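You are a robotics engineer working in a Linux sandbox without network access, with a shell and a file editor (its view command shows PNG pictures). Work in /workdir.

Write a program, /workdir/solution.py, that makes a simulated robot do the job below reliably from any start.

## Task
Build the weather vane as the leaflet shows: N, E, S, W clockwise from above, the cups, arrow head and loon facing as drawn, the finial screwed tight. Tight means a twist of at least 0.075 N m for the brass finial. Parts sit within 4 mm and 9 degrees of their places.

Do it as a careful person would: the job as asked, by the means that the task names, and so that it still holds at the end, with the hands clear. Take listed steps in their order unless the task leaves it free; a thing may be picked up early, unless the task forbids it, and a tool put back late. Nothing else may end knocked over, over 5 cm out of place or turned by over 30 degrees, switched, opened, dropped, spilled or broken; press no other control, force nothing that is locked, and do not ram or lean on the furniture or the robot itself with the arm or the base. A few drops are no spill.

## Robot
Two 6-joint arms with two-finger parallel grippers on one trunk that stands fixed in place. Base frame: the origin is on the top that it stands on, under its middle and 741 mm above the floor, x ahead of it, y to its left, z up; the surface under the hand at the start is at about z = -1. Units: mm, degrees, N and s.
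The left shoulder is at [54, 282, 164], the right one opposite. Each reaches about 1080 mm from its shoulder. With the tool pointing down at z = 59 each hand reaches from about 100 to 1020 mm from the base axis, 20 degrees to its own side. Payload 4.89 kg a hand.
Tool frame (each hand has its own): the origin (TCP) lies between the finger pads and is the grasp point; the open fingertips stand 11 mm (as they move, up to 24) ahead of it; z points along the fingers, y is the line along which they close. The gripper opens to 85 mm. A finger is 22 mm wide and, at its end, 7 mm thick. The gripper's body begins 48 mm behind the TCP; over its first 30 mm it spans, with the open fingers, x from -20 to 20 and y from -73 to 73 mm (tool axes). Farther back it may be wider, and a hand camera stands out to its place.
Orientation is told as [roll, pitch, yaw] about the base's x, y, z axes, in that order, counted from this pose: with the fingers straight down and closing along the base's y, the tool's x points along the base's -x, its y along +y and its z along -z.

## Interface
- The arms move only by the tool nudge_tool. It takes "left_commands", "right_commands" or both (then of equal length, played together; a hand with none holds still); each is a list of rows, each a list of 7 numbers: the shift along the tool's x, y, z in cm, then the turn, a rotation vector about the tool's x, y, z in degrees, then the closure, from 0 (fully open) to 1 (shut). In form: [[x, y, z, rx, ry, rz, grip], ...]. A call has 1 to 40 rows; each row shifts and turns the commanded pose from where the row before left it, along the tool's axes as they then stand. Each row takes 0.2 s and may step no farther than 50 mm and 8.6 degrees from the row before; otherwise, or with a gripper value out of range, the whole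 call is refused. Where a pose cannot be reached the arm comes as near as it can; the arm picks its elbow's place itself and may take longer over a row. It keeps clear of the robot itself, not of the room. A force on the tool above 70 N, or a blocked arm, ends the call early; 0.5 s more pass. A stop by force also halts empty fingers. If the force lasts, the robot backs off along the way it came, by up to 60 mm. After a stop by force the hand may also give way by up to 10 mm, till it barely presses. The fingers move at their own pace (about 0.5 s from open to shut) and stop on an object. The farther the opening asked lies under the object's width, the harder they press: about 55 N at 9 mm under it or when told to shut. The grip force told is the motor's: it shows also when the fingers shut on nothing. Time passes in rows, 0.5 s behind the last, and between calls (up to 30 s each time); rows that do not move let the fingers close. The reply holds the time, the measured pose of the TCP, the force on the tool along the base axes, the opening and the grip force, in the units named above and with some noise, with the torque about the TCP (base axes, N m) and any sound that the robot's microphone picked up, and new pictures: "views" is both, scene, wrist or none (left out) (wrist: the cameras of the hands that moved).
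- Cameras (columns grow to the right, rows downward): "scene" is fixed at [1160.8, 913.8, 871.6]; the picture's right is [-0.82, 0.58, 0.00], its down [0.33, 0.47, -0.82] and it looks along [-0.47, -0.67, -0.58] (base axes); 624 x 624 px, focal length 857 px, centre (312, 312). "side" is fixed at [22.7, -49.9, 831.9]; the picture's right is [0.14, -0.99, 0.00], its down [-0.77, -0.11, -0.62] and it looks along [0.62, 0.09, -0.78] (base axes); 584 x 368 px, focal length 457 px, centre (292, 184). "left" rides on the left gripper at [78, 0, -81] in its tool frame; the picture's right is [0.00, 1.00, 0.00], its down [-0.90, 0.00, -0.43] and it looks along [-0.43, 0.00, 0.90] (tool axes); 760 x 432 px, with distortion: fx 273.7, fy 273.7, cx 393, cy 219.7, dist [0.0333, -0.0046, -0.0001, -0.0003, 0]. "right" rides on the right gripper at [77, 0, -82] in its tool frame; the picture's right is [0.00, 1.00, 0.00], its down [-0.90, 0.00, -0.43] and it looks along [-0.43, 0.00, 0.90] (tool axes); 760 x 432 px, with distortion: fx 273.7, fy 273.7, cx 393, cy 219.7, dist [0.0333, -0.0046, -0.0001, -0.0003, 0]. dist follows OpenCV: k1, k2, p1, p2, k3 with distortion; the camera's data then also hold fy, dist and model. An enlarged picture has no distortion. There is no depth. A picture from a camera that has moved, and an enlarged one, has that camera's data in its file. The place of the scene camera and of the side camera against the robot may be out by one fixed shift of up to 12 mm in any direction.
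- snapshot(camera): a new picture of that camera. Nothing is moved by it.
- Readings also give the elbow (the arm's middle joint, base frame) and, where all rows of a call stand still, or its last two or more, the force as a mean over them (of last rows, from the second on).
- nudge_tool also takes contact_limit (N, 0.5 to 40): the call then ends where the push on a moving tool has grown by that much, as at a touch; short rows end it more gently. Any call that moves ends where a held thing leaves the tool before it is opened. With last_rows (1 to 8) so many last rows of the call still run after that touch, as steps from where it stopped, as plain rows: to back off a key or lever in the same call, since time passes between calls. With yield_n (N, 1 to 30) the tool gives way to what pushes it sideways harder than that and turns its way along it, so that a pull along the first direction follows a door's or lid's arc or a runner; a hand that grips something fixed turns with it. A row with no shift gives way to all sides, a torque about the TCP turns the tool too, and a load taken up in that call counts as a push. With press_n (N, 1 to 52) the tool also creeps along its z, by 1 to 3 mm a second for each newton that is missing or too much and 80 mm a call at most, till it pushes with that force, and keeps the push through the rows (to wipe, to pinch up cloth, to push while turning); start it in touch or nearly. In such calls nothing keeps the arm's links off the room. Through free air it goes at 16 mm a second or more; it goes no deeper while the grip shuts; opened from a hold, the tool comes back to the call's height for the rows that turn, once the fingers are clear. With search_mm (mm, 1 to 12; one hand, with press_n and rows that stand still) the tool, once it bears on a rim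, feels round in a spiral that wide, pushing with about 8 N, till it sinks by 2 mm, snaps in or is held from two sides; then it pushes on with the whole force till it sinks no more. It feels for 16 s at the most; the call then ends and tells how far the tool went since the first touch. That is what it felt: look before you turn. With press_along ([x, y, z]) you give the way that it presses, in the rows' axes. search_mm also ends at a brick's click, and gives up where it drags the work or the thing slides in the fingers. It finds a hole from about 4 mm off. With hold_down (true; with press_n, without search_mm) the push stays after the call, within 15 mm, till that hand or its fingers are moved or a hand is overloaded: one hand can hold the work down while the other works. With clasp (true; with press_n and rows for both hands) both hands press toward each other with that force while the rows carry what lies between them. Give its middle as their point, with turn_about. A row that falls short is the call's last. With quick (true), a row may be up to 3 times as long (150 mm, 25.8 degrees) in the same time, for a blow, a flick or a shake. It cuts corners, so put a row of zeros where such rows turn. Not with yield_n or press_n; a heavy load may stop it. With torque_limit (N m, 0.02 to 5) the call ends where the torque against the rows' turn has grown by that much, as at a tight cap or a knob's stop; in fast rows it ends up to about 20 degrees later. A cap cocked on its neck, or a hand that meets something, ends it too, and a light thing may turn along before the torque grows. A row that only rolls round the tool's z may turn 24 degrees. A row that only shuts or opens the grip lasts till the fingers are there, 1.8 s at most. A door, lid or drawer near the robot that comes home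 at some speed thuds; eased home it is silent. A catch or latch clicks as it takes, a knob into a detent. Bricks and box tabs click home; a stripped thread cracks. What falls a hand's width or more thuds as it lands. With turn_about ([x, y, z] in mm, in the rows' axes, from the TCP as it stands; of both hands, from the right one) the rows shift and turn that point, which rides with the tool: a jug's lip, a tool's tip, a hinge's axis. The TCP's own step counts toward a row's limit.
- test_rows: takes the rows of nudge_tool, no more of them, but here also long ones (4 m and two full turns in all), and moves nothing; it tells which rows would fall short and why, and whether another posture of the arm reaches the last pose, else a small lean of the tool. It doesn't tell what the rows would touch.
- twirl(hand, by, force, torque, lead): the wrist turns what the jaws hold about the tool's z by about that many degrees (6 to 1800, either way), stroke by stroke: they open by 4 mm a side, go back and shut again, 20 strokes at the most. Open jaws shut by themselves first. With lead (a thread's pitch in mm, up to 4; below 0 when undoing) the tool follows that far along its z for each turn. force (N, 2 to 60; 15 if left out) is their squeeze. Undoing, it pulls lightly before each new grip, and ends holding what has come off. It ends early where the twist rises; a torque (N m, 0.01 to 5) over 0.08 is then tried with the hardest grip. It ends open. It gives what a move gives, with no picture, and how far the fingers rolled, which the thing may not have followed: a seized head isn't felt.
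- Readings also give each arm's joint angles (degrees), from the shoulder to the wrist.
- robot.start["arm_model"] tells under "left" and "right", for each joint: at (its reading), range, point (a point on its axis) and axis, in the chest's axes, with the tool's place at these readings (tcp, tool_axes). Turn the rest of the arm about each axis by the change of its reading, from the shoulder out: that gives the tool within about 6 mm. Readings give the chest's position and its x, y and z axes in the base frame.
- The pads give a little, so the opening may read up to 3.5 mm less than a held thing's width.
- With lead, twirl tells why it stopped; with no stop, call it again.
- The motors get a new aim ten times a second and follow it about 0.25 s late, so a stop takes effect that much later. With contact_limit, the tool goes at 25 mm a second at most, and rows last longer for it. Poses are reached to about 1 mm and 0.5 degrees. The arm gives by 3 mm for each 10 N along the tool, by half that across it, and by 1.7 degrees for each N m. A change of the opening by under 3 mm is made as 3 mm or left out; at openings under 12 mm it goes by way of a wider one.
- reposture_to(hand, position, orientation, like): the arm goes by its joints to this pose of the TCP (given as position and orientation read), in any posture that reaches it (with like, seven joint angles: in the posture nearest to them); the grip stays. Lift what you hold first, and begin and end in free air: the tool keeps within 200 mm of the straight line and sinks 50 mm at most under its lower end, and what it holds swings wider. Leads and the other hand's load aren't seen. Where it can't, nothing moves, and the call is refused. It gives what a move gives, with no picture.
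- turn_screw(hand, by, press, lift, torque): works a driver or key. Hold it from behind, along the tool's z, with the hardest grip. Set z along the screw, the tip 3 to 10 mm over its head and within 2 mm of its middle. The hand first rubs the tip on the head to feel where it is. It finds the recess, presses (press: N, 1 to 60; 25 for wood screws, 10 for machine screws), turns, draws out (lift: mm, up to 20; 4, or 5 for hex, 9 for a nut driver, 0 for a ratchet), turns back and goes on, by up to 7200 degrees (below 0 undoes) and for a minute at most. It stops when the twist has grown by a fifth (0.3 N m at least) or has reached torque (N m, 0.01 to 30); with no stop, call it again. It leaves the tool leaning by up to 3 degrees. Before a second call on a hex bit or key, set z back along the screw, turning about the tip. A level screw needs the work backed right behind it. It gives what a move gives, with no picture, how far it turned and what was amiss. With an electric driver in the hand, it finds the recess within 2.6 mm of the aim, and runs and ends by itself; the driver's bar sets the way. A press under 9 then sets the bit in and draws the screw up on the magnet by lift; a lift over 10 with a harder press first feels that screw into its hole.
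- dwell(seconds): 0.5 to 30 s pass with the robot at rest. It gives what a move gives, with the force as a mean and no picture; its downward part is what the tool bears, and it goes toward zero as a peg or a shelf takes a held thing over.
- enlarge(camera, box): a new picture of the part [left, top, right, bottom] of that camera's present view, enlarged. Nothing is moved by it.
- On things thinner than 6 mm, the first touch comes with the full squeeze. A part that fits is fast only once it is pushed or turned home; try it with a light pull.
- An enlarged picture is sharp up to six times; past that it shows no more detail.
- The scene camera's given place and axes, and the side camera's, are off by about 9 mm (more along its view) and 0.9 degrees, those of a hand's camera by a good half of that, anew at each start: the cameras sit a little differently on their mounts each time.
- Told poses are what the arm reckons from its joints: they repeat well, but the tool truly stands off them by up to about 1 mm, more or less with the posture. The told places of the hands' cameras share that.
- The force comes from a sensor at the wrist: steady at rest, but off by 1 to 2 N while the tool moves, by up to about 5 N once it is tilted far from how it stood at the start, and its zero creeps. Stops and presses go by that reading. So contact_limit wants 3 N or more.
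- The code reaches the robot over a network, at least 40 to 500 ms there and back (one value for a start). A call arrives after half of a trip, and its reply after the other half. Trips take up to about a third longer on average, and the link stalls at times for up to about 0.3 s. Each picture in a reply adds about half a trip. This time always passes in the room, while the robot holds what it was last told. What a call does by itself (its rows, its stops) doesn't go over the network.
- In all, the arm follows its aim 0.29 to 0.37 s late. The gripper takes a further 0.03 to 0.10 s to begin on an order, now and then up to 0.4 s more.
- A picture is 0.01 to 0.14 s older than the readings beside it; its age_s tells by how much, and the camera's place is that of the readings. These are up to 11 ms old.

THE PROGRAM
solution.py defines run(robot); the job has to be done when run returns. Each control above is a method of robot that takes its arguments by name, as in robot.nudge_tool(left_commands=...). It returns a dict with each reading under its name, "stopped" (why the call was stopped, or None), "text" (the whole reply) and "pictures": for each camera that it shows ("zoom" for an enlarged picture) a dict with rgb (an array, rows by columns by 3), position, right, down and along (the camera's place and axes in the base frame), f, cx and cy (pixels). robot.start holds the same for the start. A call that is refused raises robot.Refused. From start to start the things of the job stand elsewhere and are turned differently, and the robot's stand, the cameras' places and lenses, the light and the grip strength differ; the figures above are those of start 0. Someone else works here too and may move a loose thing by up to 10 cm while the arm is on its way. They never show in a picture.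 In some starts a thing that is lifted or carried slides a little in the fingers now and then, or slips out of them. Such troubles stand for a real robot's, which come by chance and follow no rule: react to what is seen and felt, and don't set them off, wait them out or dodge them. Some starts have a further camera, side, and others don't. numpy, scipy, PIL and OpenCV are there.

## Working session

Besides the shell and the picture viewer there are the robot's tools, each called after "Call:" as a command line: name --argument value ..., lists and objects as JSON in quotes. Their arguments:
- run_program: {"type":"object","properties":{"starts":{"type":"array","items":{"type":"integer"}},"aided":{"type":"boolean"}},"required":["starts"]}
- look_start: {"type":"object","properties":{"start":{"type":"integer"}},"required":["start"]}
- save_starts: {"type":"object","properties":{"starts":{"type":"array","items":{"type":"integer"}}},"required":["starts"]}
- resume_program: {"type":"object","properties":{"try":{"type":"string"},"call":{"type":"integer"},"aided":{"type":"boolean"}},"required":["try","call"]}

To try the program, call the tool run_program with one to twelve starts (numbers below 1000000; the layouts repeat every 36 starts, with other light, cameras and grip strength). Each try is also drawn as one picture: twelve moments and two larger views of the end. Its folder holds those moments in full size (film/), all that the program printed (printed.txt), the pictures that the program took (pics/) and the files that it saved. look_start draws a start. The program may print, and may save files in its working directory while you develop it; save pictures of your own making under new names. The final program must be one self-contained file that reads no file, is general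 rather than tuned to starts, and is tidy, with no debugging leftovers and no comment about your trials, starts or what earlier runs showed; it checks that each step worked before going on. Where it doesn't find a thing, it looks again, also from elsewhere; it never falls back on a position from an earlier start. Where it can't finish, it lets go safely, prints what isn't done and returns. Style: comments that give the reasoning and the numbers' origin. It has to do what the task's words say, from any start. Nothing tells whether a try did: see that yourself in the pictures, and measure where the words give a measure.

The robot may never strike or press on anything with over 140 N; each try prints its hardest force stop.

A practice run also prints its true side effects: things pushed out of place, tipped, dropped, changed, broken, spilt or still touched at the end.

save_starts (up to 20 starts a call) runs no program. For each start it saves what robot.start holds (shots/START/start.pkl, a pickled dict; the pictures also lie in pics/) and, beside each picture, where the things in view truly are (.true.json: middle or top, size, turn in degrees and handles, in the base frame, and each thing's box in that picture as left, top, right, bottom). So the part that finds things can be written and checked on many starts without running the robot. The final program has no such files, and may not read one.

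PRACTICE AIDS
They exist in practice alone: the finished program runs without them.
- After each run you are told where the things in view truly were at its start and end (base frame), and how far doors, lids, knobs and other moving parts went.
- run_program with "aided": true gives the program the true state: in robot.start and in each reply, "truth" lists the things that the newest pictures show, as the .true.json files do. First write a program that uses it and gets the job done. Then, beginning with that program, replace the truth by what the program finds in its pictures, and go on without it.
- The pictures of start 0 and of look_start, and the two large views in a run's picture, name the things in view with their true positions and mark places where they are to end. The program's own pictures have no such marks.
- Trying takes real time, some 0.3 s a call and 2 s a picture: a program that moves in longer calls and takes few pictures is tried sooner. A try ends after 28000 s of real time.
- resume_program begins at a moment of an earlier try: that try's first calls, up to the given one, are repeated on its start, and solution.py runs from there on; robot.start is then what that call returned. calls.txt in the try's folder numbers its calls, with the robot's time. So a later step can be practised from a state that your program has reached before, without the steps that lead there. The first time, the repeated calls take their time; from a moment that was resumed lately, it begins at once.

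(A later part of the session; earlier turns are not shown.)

```bash
cd /workdir && cat src/c_vision.py src/d_arm.py
```

```text
# ------------------------------------------------------------------------------------------------
# Seeing: a shape's edges are fitted to the edges in enlarged pictures
# ------------------------------------------------------------------------------------------------

def camera_pose(picture):
    """The told pose of a picture's camera: its axes are right, down and along."""
    axes = np.column_stack([picture["right"], picture["down"], picture["along"]])
    matrix = pose(picture["position"])
    matrix[:3, :3] = Rotation.from_matrix(axes).as_matrix()
    return matrix


class View:
    """An enlarged picture (these have no distortion) and the pose of its camera.

    Edges count as matching if they lie within `slack` mm of where they are expected; their
    strength is multiplied by `gain`.
    """

    def __init__(self, picture, mounting_error=np.eye(4), slack=0.45, gain=1.0):
        self.slack, self.gain = slack, gain
        self.rgb = np.asarray(picture["rgb"])
        self.told = camera_pose(picture)
        self.camera = self.told @ mounting_error
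        self.focal = float(picture["f"])
        self.centre = np.array([picture["cx"], picture["cy"]], float) - 0.5
        self.size = np.array(self.rgb.shape[1::-1])
        self._edges = {}

    def pixels(self, points, camera=None):
        local = carry(inverse(self.camera if camera is None else camera), points)
        return self.centre + self.focal * local[..., :2] / np.maximum(local[..., 2:], 1.0)

    def covered(self, shapes):
        """The mask of the pixels that these (shape, pose) pairs cover."""
        mask = np.zeros(self.size[::-1], np.uint8)
        for shape, place in shapes:
            for solid in shape.solids:
                corners = np.clip(self.pixels(carry(place, solid)), -1e4, 1e4).astype(np.int32)
                cv2.fillConvexPoly(mask, cv2.convexHull(corners), 1)
        return mask

    def px_per_mm(self, point):
        return self.focal / max(carry(inverse(self.camera), point)[2], 1.0)

    def edges(self, blur):
        """Colour gradient as strength * (cos, sin) of twice its angle, so that its sign drops out."""
        if blur not in self._edges:
            # The root lifts the faint edges between the faces of black parts.
            image = cv2.GaussianBlur(np.sqrt(self.rgb.astype(np.float32) * 255 + 1000), (0, 0), blur)
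            gx, gy = (cv2.Sobel(image, -1, *order, scale=self.gain * blur / 8) for order in ((1, 0), (0, 1)))
            xx, yy, xy = (gx * gx).sum(2), (gy * gy).sum(2), (gx * gy).sum(2)
            self._edges[blur] = np.dstack([xx - yy, 2 * xy]) / np.sqrt(xx + yy + 1e-3)[..., None]
        return self._edges[blur]


class Outline:
    """The edge points of a placed shape that a view shows, with their pixels and edge normals.

    `screens` are the (shape, pose) pairs of other things that may stand in front of it.
    """

    def __init__(self, view, shape, place, screens=(), camera=None, most=500, framed=True):
        camera = view.camera if camera is None else camera
        eye = carry(inverse(place), camera[:3, 3])
        front1 = ((eye - shape.points) * shape.n1).sum(1) > 0
        front2 = ((eye - shape.points) * shape.n2).sum(1) > 0
        index = np.flatnonzero((front1 != front2) | (shape.sharp & front1))
        stride = 1 + len(index) // most
        index = index[::stride]
        index = index[~shape.hides(shape.points[index], eye)]
        whole = max(len(index), 1)
        world = carry(place, shape.points[index])
        pixels = view.pixels(world, camera)
        shown = ((pixels > 3) & (pixels < view.size - 4)).all(1) | (not framed)
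        for screen, where in screens:
            local = inverse(where)
            shown[shown] = ~screen.hides(carry(local, world[shown]), carry(local, camera[:3, 3]))
        index, world, self.pixels = index[shown], world[shown], pixels[shown]
        run = view.pixels(world + shape.tangents[index] @ place[:3, :3].T, camera) - self.pixels
        stretch = np.linalg.norm(run, axis=1) + 1e-9
        self.points = shape.points[index]
        self.normals = run[:, ::-1] * (1, -1) / stretch[:, None]
        self.doubled = np.column_stack([self.normals[:, 0] ** 2 - self.normals[:, 1] ** 2,
                                        2 * self.normals[:, 0] * self.normals[:, 1]])
        # An edge between two visible faces may have no contrast, so it counts half.
        self.weights = shape.lengths[index] * stretch * np.where(front1[index] == front2[index], 0.5, 1)
        self.length = stride * self.weights.sum() / view.px_per_mm(carry(place, shape.middle))
        self.weights /= self.weights.mean() if len(index) else 1
        self.shown = len(index) / whole

    def profiles(self, view, offsets, blur):
        """Edge strength across each point, at these pixel offsets along its normal."""
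        if not len(self.pixels):
            return np.zeros((0, len(offsets)))
        at = (self.pixels[:, None] + offsets[:, None] * self.normals[:, None]).astype(np.float32)
        sampled = cv2.remap(view.edges(blur), at[..., 0], at[..., 1], cv2.INTER_LINEAR)
        return np.maximum((sampled * self.doubled[:, None]).sum(2), 0)


EDGE = 4.0  # strength that counts as half an edge: grain and wood give under 2, outlines 10 to 40


def adjust(sights, start, spread, reaches):
    """Fit numbers on which poses depend, so that the shapes' edges fall on those in the pictures.

    A sight is (view, shape, screens, poses), where poses(numbers) gives the shape's pose and the
    camera's. `spread` tells how far each number may be from its start, and `reaches` how far
    (mm) edges are sought in each round.
    """
    start, spread = np.asarray(start, float), np.asarray(spread, float)
    numbers = start.copy()
    for reach in reaches:
        found = []
        for view, shape, screens, poses in sights:
            place, camera = poses(numbers)
            outline = Outline(view, shape, place, screens, camera)
            zoom = view.px_per_mm(carry(place, shape.middle))
            span = int(np.clip(2 * max(reach, view.slack / 2) * zoom, 4, 90))
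            profile = outline.profiles(view, np.arange(-span, span + 1.0), 2 if span > 16 else 1)
            before, mid, after = profile[:, :-2], profile[:, 1:-1], profile[:, 2:]
            peak = (mid >= before) & (mid > after)
            offset = np.arange(1 - span, span) + np.where(
                peak, (after - before) / (2 * (2 * mid - before - after) + 1e-6), 0)
            strength = peak * mid ** 2 / (mid ** 2 + EDGE ** 2) * np.minimum(mid / 25, 1) ** 0.3
            found.append((view, poses, outline, offset, strength, zoom))
        for width in (reach, reach * 0.7, reach * 0.5):
            normal, pull = np.diag(1 / spread ** 2), (start - numbers) / spread ** 2
            for view, poses, outline, offset, strength, zoom in found:
                def across(trial):
                    place, camera = poses(trial)
                    moved = view.pixels(carry(place, outline.points), camera) - outline.pixels
                    return (moved * outline.normals).sum(1)

                now = across(numbers)
                slopes = np.column_stack([(across(numbers + 0.01 * way) - now) / 0.01
                                          for way in np.diag(spread)]) / spread
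                sigma = max(width * zoom, view.slack / 3 * zoom, 1.0)
                liking = strength * np.exp(-0.5 * ((offset - now[:, None]) / sigma) ** 2)
                best = np.arange(len(now)), liking.argmax(1)
                # Neighbouring points share their errors, hence the generous 2 px of noise each.
                weight = outline.weights * liking[best] / (4 + sigma ** 2)
                normal += slopes.T @ (slopes * weight[:, None])
                pull += slopes.T @ (weight * (offset[best] - now))
            numbers += np.linalg.solve(normal, pull)
    return numbers


def edges_along(view, shape, place, screens):
    """A placed shape's outline, and how strong the picture's edge is at each of its points."""
    outline = Outline(view, shape, place, screens)
    slack = max(view.slack * view.px_per_mm(carry(place, shape.middle)), 1.0)
    return outline, outline.profiles(view, np.linspace(-slack, slack, 7), 1).max(1)


def agreement(view, shape, place, screens=()):
    """The share (0 to 1) of a placed shape's visible edges that the picture shows too."""
    outline, strength = edges_along(view, shape, place, screens)
    if outline.shown < 0.15:
        return 0.0
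    return float(np.average(strength ** 2 / (strength ** 2 + EDGE ** 2), weights=outline.weights))


def narrowing(first, last=0.3):
    """Reaches that shrink from round to round."""
    return [reach for reach in (15, 12, 10, 8, 6, 4, 3, 2, 1, 0.5, 0.3) if last <= reach <= first]


def refine(sights, shape, place, spread, reaches=narrowing(2), frame=None):
    """The best pose near `place`, and its agreement. Here a sight is (view, screens).

    `spread` holds three shifts and three turns in `frame` (else: the base's axes at the place).
    """
    frame = pose(place[:3, 3]) if frame is None else frame
    local = inverse(frame) @ place

    def moved(numbers):
        return frame @ pose(numbers[:3], numbers[3:]) @ local

    place = moved(adjust([(view, shape, screens, lambda numbers, view=view: (moved(numbers), view.camera))
                          for view, screens in sights], np.zeros(6), np.maximum(spread, 1e-3), reaches))
    return place, np.mean([agreement(view, shape, place, screens) for view, screens in sights])


def evidence(sights, shape, place, score):
    """How many mm of edge a pose explains beyond chance. Agreement alone would favour poses that show few edges."""
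    if place is None:
        return -np.inf
    return (score - 0.35) * sum(Outline(view, shape, place, screens).length for view, screens in sights)


def best_fit(sights, shape, places, spread, reaches=narrowing(2), frame=None):
    return max((refine(sights, shape, place, spread, reaches, frame) for place in places),
               key=lambda fit: evidence(sights, shape, *fit), default=(None, 0.0))


def confirm(sight, shape, places, spread, reaches=narrowing(2)):
    """The best pose near these. One view tells little of a small part's turn, so that must fit clearly better."""
    unturned = best_fit([sight], shape, places, (*spread[:5], 0), reaches)
    free = best_fit([sight], shape, places, spread, reaches)
    return free if free[1] > unturned[1] + (0.04 if shape.radius < 50 else -0.04) else unturned


def candidates(view, shape, rests, spots, known=(), tolerance=2.5, most=3, apart=180):
    """The poses that fit best of all (rest pose, shifted to one of the spots), best first.

    The picture's edges are sorted into eight directions and widened by the tolerance (mm), so
    that a coarse grid of spots and turns is enough. What belongs to the `known` (shape, pose)
    pairs, or lies outside the picture, counts as a poor match. The poses found lie 15 mm, or
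    `apart` degrees, from one another.
    """
    middles = view.pixels(spots + carry(rests[0], shape.middle))
    spots = spots[((middles > 0) & (middles < view.size)).all(1)]
    if not len(spots):
        return []
    edges = view.edges(1)
    strength = np.linalg.norm(edges, axis=2) + 1e-6
    disc = cv2.getStructuringElement(
        cv2.MORPH_ELLIPSE, (2 * int(tolerance * view.px_per_mm(spots.mean(0)) + 0.5) + 1,) * 2)
    taken = cv2.dilate(view.covered(known), disc) > 0
    maps = np.full((8, view.size[1] + 2, view.size[0] + 2), 0.3, np.float32)
    for k, way in enumerate(circle(1, 0, 8)[:, :2].astype(np.float32)):
        match = np.maximum(edges @ way / strength, 0) ** 2 * strength ** 2 / (strength ** 2 + 4 * EDGE ** 2)
        match[taken] = 0
        maps[k, 1:-1, 1:-1] = np.maximum(0.7 * cv2.dilate(match, disc) + 0.3 * match, 0.3 * taken)
    to_camera = inverse(view.camera)
    # Within a cell of 150 mm a shape shows much the same edges.
    cell = np.unique((spots - spots.min(0))[:, :2] // 150, axis=0, return_inverse=True)[1].ravel()
    scores = np.zeros((len(rests), len(spots)), np.float32)
    for inside in (np.flatnonzero(cell == k) for k in range(cell.max() + 1)):
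        centre = spots[inside].mean(0)
        shifts = ((spots[inside] - centre) @ to_camera[:3, :3].T).astype(np.float32)
        for turn, rest in enumerate(rests):
            outline = Outline(view, shape, shifted(rest, centre), most=120, framed=False)
            local = carry(to_camera @ shifted(rest, centre), outline.points).astype(np.float32)
            x, y, depth = (local[:, k] + shifts[:, k, None] for k in range(3))
            depth = np.maximum(depth, 1)
            column, row = (np.clip(view.focal * a / depth + view.centre[k] + 1.5, 0, view.size[k] + 1).astype(int)
                           for k, a in enumerate((x, y)))
            way = np.round(np.arctan2(*outline.doubled.T[::-1]) * 4 / np.pi).astype(int) % 8
            scores[turn, inside] = maps[way, row, column] @ outline.weights / max(len(way), 1)
    found, axes = [], np.array(rests)[:, :3, :3]
    for _ in range(most):
        turn, spot = np.unravel_index(scores.argmax(), scores.shape)
        found.append((scores[turn, spot], shifted(rests[turn], spots[spot])))
        alike = (axes * axes[turn]).sum((1, 2)) > 2 * np.cos(np.radians(apart)) + 0.999
        scores[np.ix_(alike, np.linalg.norm(spots - spots[spot], axis=1) < 15)] = 0
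    return found


def strangers(view, area, reach, known):
    """The spots where something stands out that isn't among the known (shape, pose) pairs.

    They lie within the reach (x, y) of a frame that is level with the board and turned like it.
    """
    def morph(image, how, *size):
        return cv2.morphologyEx(image.astype(np.uint8), how, np.ones(size), borderValue=0)

    x, y = (np.arange(-side - 30, side + 31, 1.5) for side in reach)
    offsets = np.stack(np.broadcast_arrays(x, y[:, None], 0), -1)
    columns, rows = np.moveaxis(view.pixels(carry(area, offsets)).astype(np.float32), -1, 0)
    from_above = cv2.remap(view.rgb, columns, rows, cv2.INTER_LINEAR)
    hidden = cv2.remap(view.covered(known), columns, rows, cv2.INTER_NEAREST, borderValue=1)
    contrast = np.linalg.norm(cv2.morphologyEx(from_above, cv2.MORPH_GRADIENT, np.ones((3, 3))), axis=2)
    contrast[morph(hidden, cv2.MORPH_DILATE, 7, 7) > 0] = 0
    # Grain and shadows change by under 40 levels in 3 mm, a part's edges by about 100. So do the
    # edges of board and table, but these run straight on for 70 mm and more.
    wide = morph(contrast > 30, cv2.MORPH_DILATE, 3, 3)
    contrast[(morph(wide, cv2.MORPH_OPEN, 1, 45) | morph(wide, cv2.MORPH_OPEN, 45, 1)) > 0] = 0
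    bodies = morph(morph(contrast > 45, cv2.MORPH_CLOSE, 15, 15), cv2.MORPH_OPEN, 7, 7)
    middles = [offsets[round(row), round(column)] for column, row in cv2.connectedComponentsWithStats(bodies)[3][1:]]
    return [carry(area, middle) for middle in middles if (np.abs(middle[:2]) < reach).all()]


def turns_of(shape, rest, fold, tolerance=2.5):
    """A rest pose turned about the vertical, in steps that move no point by over twice the tolerance."""
    fold = fold if abs(rest[2, 2]) > 0.99 else 1
    if fold == 0:
        return [rest]
    radius = np.linalg.norm(carry(rest, shape.corners)[:, :2], axis=1).max()
    count = int(np.ceil(np.pi * radius / tolerance / fold))
    return [spin(360 * k / fold / count) @ rest for k in range(count)]


# ------------------------------------------------------------------------------------------------
# The arms
# ------------------------------------------------------------------------------------------------

STRAIGHT_DOWN = np.diag([-1.0, 1.0, -1.0, 1.0])  # the tool's axes at the orientation [0, 0, 0]
FULL_GAP = 85.0


class Mishap(Exception):
    """A step didn't go as planned."""


def tool_axes(yaw, tilt=0):
    """The tool pointing down, then tilted so that the camera's side goes up, then turned."""
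    return spin(yaw) @ pose(turn=(0, tilt, 0)) @ STRAIGHT_DOWN


def between(a, b, share):
    turn = pose(turn=share * turn_of(inverse(a) @ b))
    return shifted(a @ turn, share * (b - a)[:3, 3])


def distance(a, b):
    """From one pose to another: (mm, degrees)."""
    return np.linalg.norm((b - a)[:3, 3]), np.linalg.norm(turn_of(inverse(a) @ b))


def fingertip(gap):
    """How far the tips stand ahead of the TCP: the pads swing on links of 57 mm (11 to 24 mm)."""
    return np.sqrt(57.15 ** 2 - (gap / 2 - 5.2) ** 2) - 32.8


@lru_cache(None)
def fingers_shape(gap):
    """Pads, links and palm in the tool's frame, as measured in the other hand's pictures."""
    half, tip = gap / 2, fingertip(gap)
    links = [(half + 2, tip - 33), (half + 14, tip - 33), (half + 29, tip - 45), (half / 2 + 55, -62),
             (half / 4 + 64, -88), (8, -76)]
    finger = [box(22, (half, half + 7), (tip - 37.5, tip)),
              box(16, (half + 7, half + 13.5), (tip - 42, tip - 5)),
              np.array([(x, y, z) for x in (-20, 20) for y, z in links])]
    return Shape([*finger, *(solid * (1, -1, 1) for solid in finger), box(40, 46, (-78, -48))], step=20)


@lru_cache(None)
def body_shape():
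    """The palm, the motor's housing, the plug's box and the camera on its bracket."""
    return Shape([box(40, 46, (-78, -48)), box(44, 86, (-90, -78)),
                  turned((30, -80), (39, -98), (44, -190), sides=12), box((-57, -30), 32, (-120, -81)),
                  plate([(87, -81), (97, -104), (74, -116), (38, -130), (38, -112), (64, -91)], 27)], step=20)


@lru_cache(None)
def hand_shape(gap):
    return Shape(fingers_shape(gap).solids + body_shape().solids[1:], step=20)


class Chain:
    """The arm's kinematics, from the model that the robot tells."""

    def __init__(self, model, chest):
        self.joints = np.flatnonzero(np.linalg.norm(model["axis"], axis=1))
        self.at, self.range, self.axes, self.points = (
            np.array(model[key], float)[self.joints] for key in ("at", "range", "axis", "point"))
        self.points += chest
        self.allowed = self.range + (4, -4)
        self.allowed[1, 0] = -45  # leaning back farther, the elbow nears the other arm and the room behind
        self.allowed[2, 1] = 158  # folded by a degree more, the arm meets the robot's own body
        self.tool = pose(np.add(model["tcp"], chest))
        self.tool[:3, :3] = Rotation.from_matrix(np.transpose(model["tool_axes"])).as_matrix()

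    def forward(self, angles):
        """The tool's pose, and a point and the direction of each joint's axis."""
        moved, points, axes = np.eye(4), [], []
        for point, axis, angle in zip(self.points, self.axes, angles - self.at):
            points.append(carry(moved, point))
            axes.append(moved[:3, :3] @ axis)
            moved = moved @ pose(point, axis * angle) @ pose(-point)
        return moved @ self.tool, np.array(points), np.array(axes)

    def solve(self, target):
        """Joint angles for a pose, elbow up as at the start; None if it is out of reach."""
        angles = self.at.copy()
        for _ in range(30):
            now, points, axes = self.forward(angles)
            # The last joint only rolls the tool, so the other five place it first.
            miss = np.r_[(target - now)[:3, 3], 250 * np.cross(now[:3, 2], target[:3, 2])]
            if np.linalg.norm(miss) < 0.5:
                angles[5] = wrap(angles[5] + yaw_of(inverse(now) @ target) * np.sign(axes[5] @ now[:3, 2]))
                inside = (angles > self.allowed[:, 0]) & (angles < self.allowed[:, 1])
                return angles if inside.all() else None
            swing = axes - np.outer(axes @ now[:3, 2], now[:3, 2])
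            slopes = np.hstack([np.cross(axes, now[:3, 3] - points), 250 * swing])[:5].T
            step = np.degrees(np.linalg.lstsq(slopes, miss, rcond=None)[0])
            angles[:5] += step * min(1, 25 / np.abs(step).max())
        return None

    def limbs(self, angles, count=None):
        """Balls that fill the arm, as rows of (x, y, z, radius): its first links from the base, or all."""
        tool, (base, shoulder, elbow, wrist, knuckle, _), _ = self.forward(angles)
        aside = unit((shoulder - base) * (1, 1, 0))  # the upper arm stands off to this side
        links = [(base - 50 * UP, base, 62), (base, shoulder + 20 * aside, 62), (shoulder, elbow + 131 * aside, 52),
                 (elbow, elbow + 131 * aside, 62), (elbow, wrist, 45), (wrist, knuckle, 60),
                 (knuckle, carry(tool, (0, 0, -242)), 60), (*carry(tool, [(0, 0, -242), (0, 0, -150)]), 48)]
        return np.vstack([np.linspace((*a, radius), (*b, radius), 2 + int(np.linalg.norm(b - a) / 30))
                          for a, b, radius in links[:count]])


@dataclass
class Load:
    part: Part
    held: np.ndarray  # its pose in the tool's frame
    pinch: np.ndarray  # where the pads touch it, in the tool's frame
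    tries: int = 0


class Camera:
    """A camera on its mount: on a tool, or fixed in the room."""

    def __init__(self, robot, name, slack=0.45):
        self.robot, self.name, self.slack, self.gain = robot, name, slack, 1.0
        self.lens = robot.start["pictures"][name]
        self.tool, self.mount, self.mounting_error = np.eye(4), camera_pose(self.lens), np.eye(4)

    def look(self, points, margin=8):
        """An enlarged view that holds these points, and `margin` mm round them."""
        local = carry(inverse(self.tool @ self.mount @ self.mounting_error), points)
        flat = local[:, :2] / np.maximum(local[:, 2:], 20)
        square_radius = np.minimum((flat ** 2).sum(1, keepdims=True), 3)
        k1, k2 = self.lens.get("dist", (0, 0))[:2]
        flat *= 1 + k1 * square_radius + k2 * square_radius ** 2
        pixels = flat * self.lens["f"] + (self.lens["cx"], self.lens["cy"])
        size = np.array(self.lens["rgb"].shape[1::-1])
        extent = np.ptp(pixels, axis=0) + 2 * margin * self.lens["f"] / max(local[:, 2].min(), 60)
        extent = size * np.clip((extent / size).max(), 1 / 6, 1)  # sharp up to six times
        corner = np.clip((pixels.min(0) + pixels.max(0) - extent) / 2, 0, size - extent)
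        reply = self.robot.enlarge(camera=self.name, box=[int(v) for v in (*corner, *(corner + extent))])
        return View(reply["pictures"]["zoom"], self.mounting_error, self.slack, self.gain)


class Arm(Camera):
    """One arm with its gripper and camera."""

    def __init__(self, robot, name):
        super().__init__(robot, name)
        self.chain = Chain(robot.start["arm_model"][name], robot.start["chest position"])
        self.has_heard_thud = False
        self.read(robot.start)
        self.mount = inverse(self.tool) @ self.mount
        self.opening = FULL_GAP
        self.load = None

    @property
    def fingers(self):
        return fingers_shape(round(self.gap)), self.tool

    def read(self, reply):
        self.tool = pose(reply[f"{self.name}_position"])
        self.tool[:3, :3] = Rotation.from_euler("xyz", reply[f"{self.name}_orientation"], True).as_matrix()
        self.tool = self.tool @ STRAIGHT_DOWN
        self.gap = reply[f"{self.name}_finger_gap"]
        self.force = np.array(reply[f"{self.name}_ft_force"])
        self.clock = reply["time_s"]
        self.has_heard_thud |= "thud" in str(reply.get("heard"))
        self.twist = reply[f"{self.name}_torque"][2]
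        self.angles = np.array(reply[f"{self.name}_joint angles"])[self.chain.joints]
        return reply

    def commands(self, steps):
        """The rows for steps, each of which is a pose in the tool's frame as it then stands."""
        return {f"{self.name}_commands": [[*map(float, np.r_[step[:3, 3] / 10, turn_of(step)]),
                                           1 - self.opening / FULL_GAP] for step in steps]}

    def send(self, steps, **options):
        """Play the steps, and tell why the robot stopped, if it did."""
        for first in range(0, len(steps), 40):
            reply = self.read(self.robot.nudge_tool(**self.commands(steps[first:first + 40]), **options))
            if reply["stopped"]:
                log("   stop:", "touch" if "as much as was asked" in reply["stopped"] else reply["stopped"][:70])  # dev
                return reply["stopped"]
        return None

    def steps(self, path, speed):
        """Straight from pose to pose, at up to `speed` mm/s and 40 degrees/s."""
        poses = [self.tool]
        for goal in path:
            start = poses[-1]
            mm, degrees = distance(start, goal)
            count = max(int(np.ceil(max(mm / (0.2 * speed), degrees / 8))), 1)
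            # Fast legs begin and end with a half step, so that the arm doesn't cut the corners.
            shares = (np.arange(count) + 0.5) / count if speed > 50 and count > 1 else np.arange(1, count) / count
            poses += [between(start, goal, share) for share in shares] + [goal]
        return [inverse(a) @ b for a, b in zip(poses, poses[1:])]

    def reaches(self, path):
        """Ask the robot, which knows its own body best. It takes 40 rows, so steps are joined."""
        steps = self.steps(path, 240)
        size = len(steps) // 40 + 1
        joined = [reduce(np.matmul, steps[first:first + size]) for first in range(0, len(steps), size)]
        return "fall short" not in self.robot.test_rows(**self.commands(joined))["text"]

    def follow(self, path, speed=200, **options):
        return self.send(self.steps(path, speed), **options)

    def go(self, *path, speed=200, **options):
        stopped = self.follow(path, speed, **options)
        if stopped:
            raise Mishap(f"the {self.name} arm was stopped: {stopped}")
        if distance(self.tool, path[-1])[0] > 8:
            raise Mishap(f"the {self.name} arm fell short")

    def settle(self, goal):
        """Steps add up in the arm's aim, so repeating the remaining miss overcomes joint friction."""
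        for _ in range(4):
            mm, degrees = distance(self.tool, goal)
            if mm < 0.4 and degrees < 0.35:
                return
            self.go(between(self.tool, goal, 0.8))

    def open_to(self, opening):
        self.opening = float(np.clip(opening, 0, FULL_GAP))
        self.send([np.eye(4)])

    def feels_something(self):
        """Empty fingers reach the opening asked."""
        return self.gap > self.opening + 2

    def mean_twist(self):
        """Four readings bring the sensor's noise down to under 0.01 N m."""
        twists = []
        for _ in range(4):
            self.read(self.robot.dwell(seconds=0.5))
            twists.append(self.twist)
        return np.mean(twists)

    def viewpoint(self, point, yaw, lean, away, tilt=0):
        """The tool pose whose camera is `away` mm from the point, `lean` degrees off its vertical."""
        axes = tool_axes(yaw, tilt)
        eye = point + carry(spin(yaw) @ pose(turn=(0, -lean, 0)), (0, 0, away))
        return shifted(axes, eye - carry(axes, self.mount[:3, 3]))
```

```bash
cd /workdir && cat src/e_world.py
```

```text
# ------------------------------------------------------------------------------------------------
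# Keeping clear
# ------------------------------------------------------------------------------------------------

class Room:
    """What one arm has to keep clear of: the things, the board and the other arm."""

    def __init__(self, arm, other, things, level):
        self.arm, self.level = arm, level
        self.cloud = np.vstack([np.empty((0, 3))] + [carry(thing.place, thing.shape.skin) for thing in things])
        self.tree = cKDTree(self.cloud)
        self.other = np.vstack([other.chain.limbs(other.angles), (*carry(other.tool, (20, 0, -60)), 90)])

    def round_shape(self, shape, place):
        """The gap (up to 20 mm) between a placed shape and its surroundings."""
        near = self.tree.query_ball_point(carry(place, shape.middle), shape.radius + 20)
        local = carry(inverse(place), self.cloud[near])
        local = local[((local > shape.corners.min(0) - 20) & (local < shape.corners.max(0) + 20)).all(1)]
        return min(-shape.depth(local).max(initial=-20), carry(place, shape.corners)[:, 2].min() - self.level)

    def round_arm(self, tool):
        """The gap (up to 40 mm) round the arm's links; far below zero where the arm doesn't reach."""
        angles = self.arm.chain.solve(tool)
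        if angles is None:
            return -100.0
        limbs = self.arm.chain.limbs(angles)
        centres, radii = limbs[:, :3], limbs[:, 3]
        to_things = self.tree.query(centres, distance_upper_bound=105)[0]
        # The robot holds its own parts some way apart, and would fall short there.
        to_other = (cdist(centres, self.other[:, :3]) - self.other[:, 3] - 30).min(1)
        own = self.arm.chain.limbs(angles, 5)
        to_itself = (-hand_shape(round(self.arm.gap)).depth(carry(inverse(tool), own[:, :3])) - own[:, 3]).min()
        return min(40, 3 * (to_itself - 15),
                   (np.min([to_things, to_other, centres[:, 2] - self.level], axis=0) - radii).min())

    def clearance(self, tool):
        """The least gap round arm, hand and load."""
        load = self.arm.load
        gaps = [self.round_arm(tool), self.round_shape(hand_shape(round(self.arm.gap)), tool)]
        return min(gaps + ([self.round_shape(load.part.shape, tool @ load.held)] if load else []))

    def turning_points(self, a, b):
        """The poses from a to b such that the wrist rolls the way that its joint allows.

        It rolls while it is bent by 125 degrees at most; bent further, the camera would meet the forearm.
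        """
        first, last = (self.arm.chain.solve(tool) for tool in (a, b))
        if first is None or last is None or np.abs(last - first).max() < (100 if max(first[4], last[4]) < 125 else 20):
            return [b]
        path = []
        for share, rolled in zip((0.2, 0.4, 0.6, 0.8), np.linspace(first[5], last[5], 4)):
            angles = first + share * (last - first)
            tool = self.arm.chain.forward(np.r_[angles[:4], min(angles[4], 125), rolled])[0]
            path.append(shifted(tool, (a + share * (b - a) - tool)[:3, 3]))
        return path + [b]

    def is_clear(self, path, margin):
        """Whether a path keeps the margin; near an end that has less, a little less than that end has."""
        ends = [(tool, self.clearance(tool) - 1.5) for tool in (path[0], path[-1])]
        for a, b in zip(path, path[1:]):
            mm, degrees = distance(a, b)
            for share in np.linspace(0, 1, 2 + int(mm / 12 + degrees / 4))[1:]:
                tool = between(a, b, share)
                needed = min(margin, *(has + 0.05 * distance(tool, end)[0] for end, has in ends))
                if self.clearance(tool) < needed:
                    return False
        return True

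    def way_out(self, tool):
        """From a tight spot up to over the vane's top, stepping aside from what overhangs."""
        path = [tool]
        while path[-1][2, 3] < self.level + 330 and len(path) < 25:
            steps = [shifted(path[-1], step) for step in (20 * UP, *circle(14, 14, 8), *circle(20, 0, 8))]
            path.append(max(steps, key=lambda step: min(self.clearance(step), 14) + 0.15 * step[2, 3]))
        return path

    def route(self, goal):
        """The lowest clear way to the goal, or None."""
        start = self.arm.tool

        def over(tool, share, height):
            tool = tool.copy()
            tool[:3, 3] = *(start + share * (goal - start))[:2, 3], height
            return tool

        def ways():
            yield self.turning_points(start, goal)
            lowest = max(start[2, 3], goal[2, 3])
            for height in np.arange(lowest, max(lowest, 400) + 60, 25):
                for out, on in ((None, 0.7), (0.3, None), (0, None), (None, 1), (0, 1)):
                    a = start if out is None else over(start, out, height)
                    b = goal if on is None else over(goal, on, height)
                    yield [a] * (out is not None) + self.turning_points(a, b) + [goal] * (on is not None)
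            up, down = self.way_out(start), self.way_out(goal)[::-1]
            yield up[1:] + self.turning_points(up[-1], down[0]) + down[1:]

        return next((path for margin in (14, 7) for path in ways()
                     if self.is_clear([start] + path, margin) and self.arm.reaches(path)), None)


# ------------------------------------------------------------------------------------------------
# Choosing a grasp
# ------------------------------------------------------------------------------------------------

PLAY = 6.0  # the pads open by this much on each side of a part
RISE = 55.0  # the hand comes straight down on a part from this high: no part stands higher
STEEPEST = 60  # tilted further, the gripper's body would lie on the board
# Where a pinch may lie on the pad, as (mm from the pad's lower side, mm from its tip)
PAD_SPOTS = [(11, 13), (11, 9), (11, 6.5), (7, 6.5), (11, 4.5), (7, 4.5), (4, 4.5), (11, 3), (4, 3), (3, 2.5), (2, 2)]


@dataclass
class Plan:
    arm: Arm
    grasp: np.ndarray  # the tool's pose in the part's frame
    pinch: np.ndarray  # where the pads touch it, in the tool's frame
    width: float
    pick: np.ndarray  # the part's pose now and where it goes, out of the equally good ones
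    put: np.ndarray


def tilt_of(tool):
    return angle_between(tool[:3, 2], -UP)


def grasps(part, place, target):
    """All the ways to pinch a part, as (its pose, tool pose in its frame, pinch, width), the soundest first."""
    found = []
    if not part.fold:  # a round part is thought of as turned so that its y is level
        place = place @ spin(np.degrees(np.arctan2(place[2, 1], place[2, 0])))
    for flip, (rank, (centre, way, width)), sign, angle in product(
            part.flips, enumerate(part.pinches), (1, -1), range(0, 360, 5)):
        axes = np.eye(4)
        axes[:3, :3] = np.column_stack([np.cross(UP, sign * way), sign * way, -UP])
        axes = axes @ pose(turn=(0, angle, 0))
        pick, put = place @ flip @ axes, target @ axes
        if max(tilt_of(pick), tilt_of(put)) > STEEPEST + 0.5:
            continue
        # An upright hand is best; a tilted one should have its camera on top, out of harm's way.
        cost = 0.6 * rank + (tilt_of(pick) + tilt_of(put)) / 60 + 0.6 * (pick[2, 0] < -0.1) + (put[2, 0] < -0.1)
        for side, bite in PAD_SPOTS:
            pinch = np.array([(side - 11) * np.sign(pick[2, 0]), 0, fingertip(width) - bite])
            found.append((cost + 8 / side + 8 / bite, place @ flip, pose(centre) @ axes @ pose(-pinch), pinch, width))
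    return [grasp[1:] for grasp in sorted(found, key=lambda grasp: grasp[0])]


def least(gaps, needed):
    """The least of the gaps, or the first that is too small."""
    found = np.inf
    for gap in gaps:
        found = min(found, gap)
        if found < needed:
            break
    return found


def ways_down(room, places, grasp, width, rise):
    """Those of a part's poses at which the hand can come down to this grasp, as (merit, pose)."""
    for place in places:
        tool = place @ grasp
        above = [shifted(tool, (0, 0, z)) for z in np.linspace(0, rise, 2 + int(rise / 20))]
        # The body needs more room than the pads: it is measured less well and it swings wider.
        if room.round_shape(fingers_shape(round(width)), tool) < 1:
            continue
        body = least((room.round_shape(body_shape(), tool) for tool in above), 6)
        if body < 6:
            continue
        fingers = least((room.round_shape(fingers_shape(round(width + 2 * PLAY)), tool) for tool in above), 1)
        if fingers < 1:
            continue
        links = least((room.round_arm(above[k]) for k in (0, -1, len(above) // 2)), 0)
        if links < 0:
            continue
        angles, limits = room.arm.chain.solve(tool), room.arm.chain.range
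        strain = (((angles - limits.mean(1)) / np.ptp(limits, axis=1)) ** 2).sum()
        wrist = room.arm.chain.forward(angles)[1][3:, 2].min()
        yield min(fingers, 6) / 3 + body / 7 + min(links, 20) / 20 + min(wrist, 250) / 100 - 4 * strain, place


def choose_grasp(room, part, start, targets, rise):
    """The soundest grasp that the arm can make with the part at the start and at one of the targets, or None.

    The targets differ only by turns about the vertical.
    """
    for place, grasp, pinch, width in grasps(part, start, targets[0]):
        itself = carry(inverse(grasp), part.shape.skin)
        lowest = carry(place @ grasp, hand_shape(round(width)).corners)[:, 2].min()
        if lowest < room.level + 1 or hand_shape(round(width + 2.5)).depth(itself).max() > -0.4:
            continue
        picks = [pick for pick in part.lookalikes(place) if tilt_of(pick @ grasp) < tilt_of(place @ grasp) + 5]
        ends = [(room, targets, grasp, width, rise), (room, picks, grasp, width, RISE + 15)]
        if all(any(ways_down(*end)) for end in ends):
            put, pick = (max(ways_down(*end), key=lambda way: way[0])[1] for end in ends)
            return Plan(room.arm, grasp, pinch, width, pick, put)
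    return None
```

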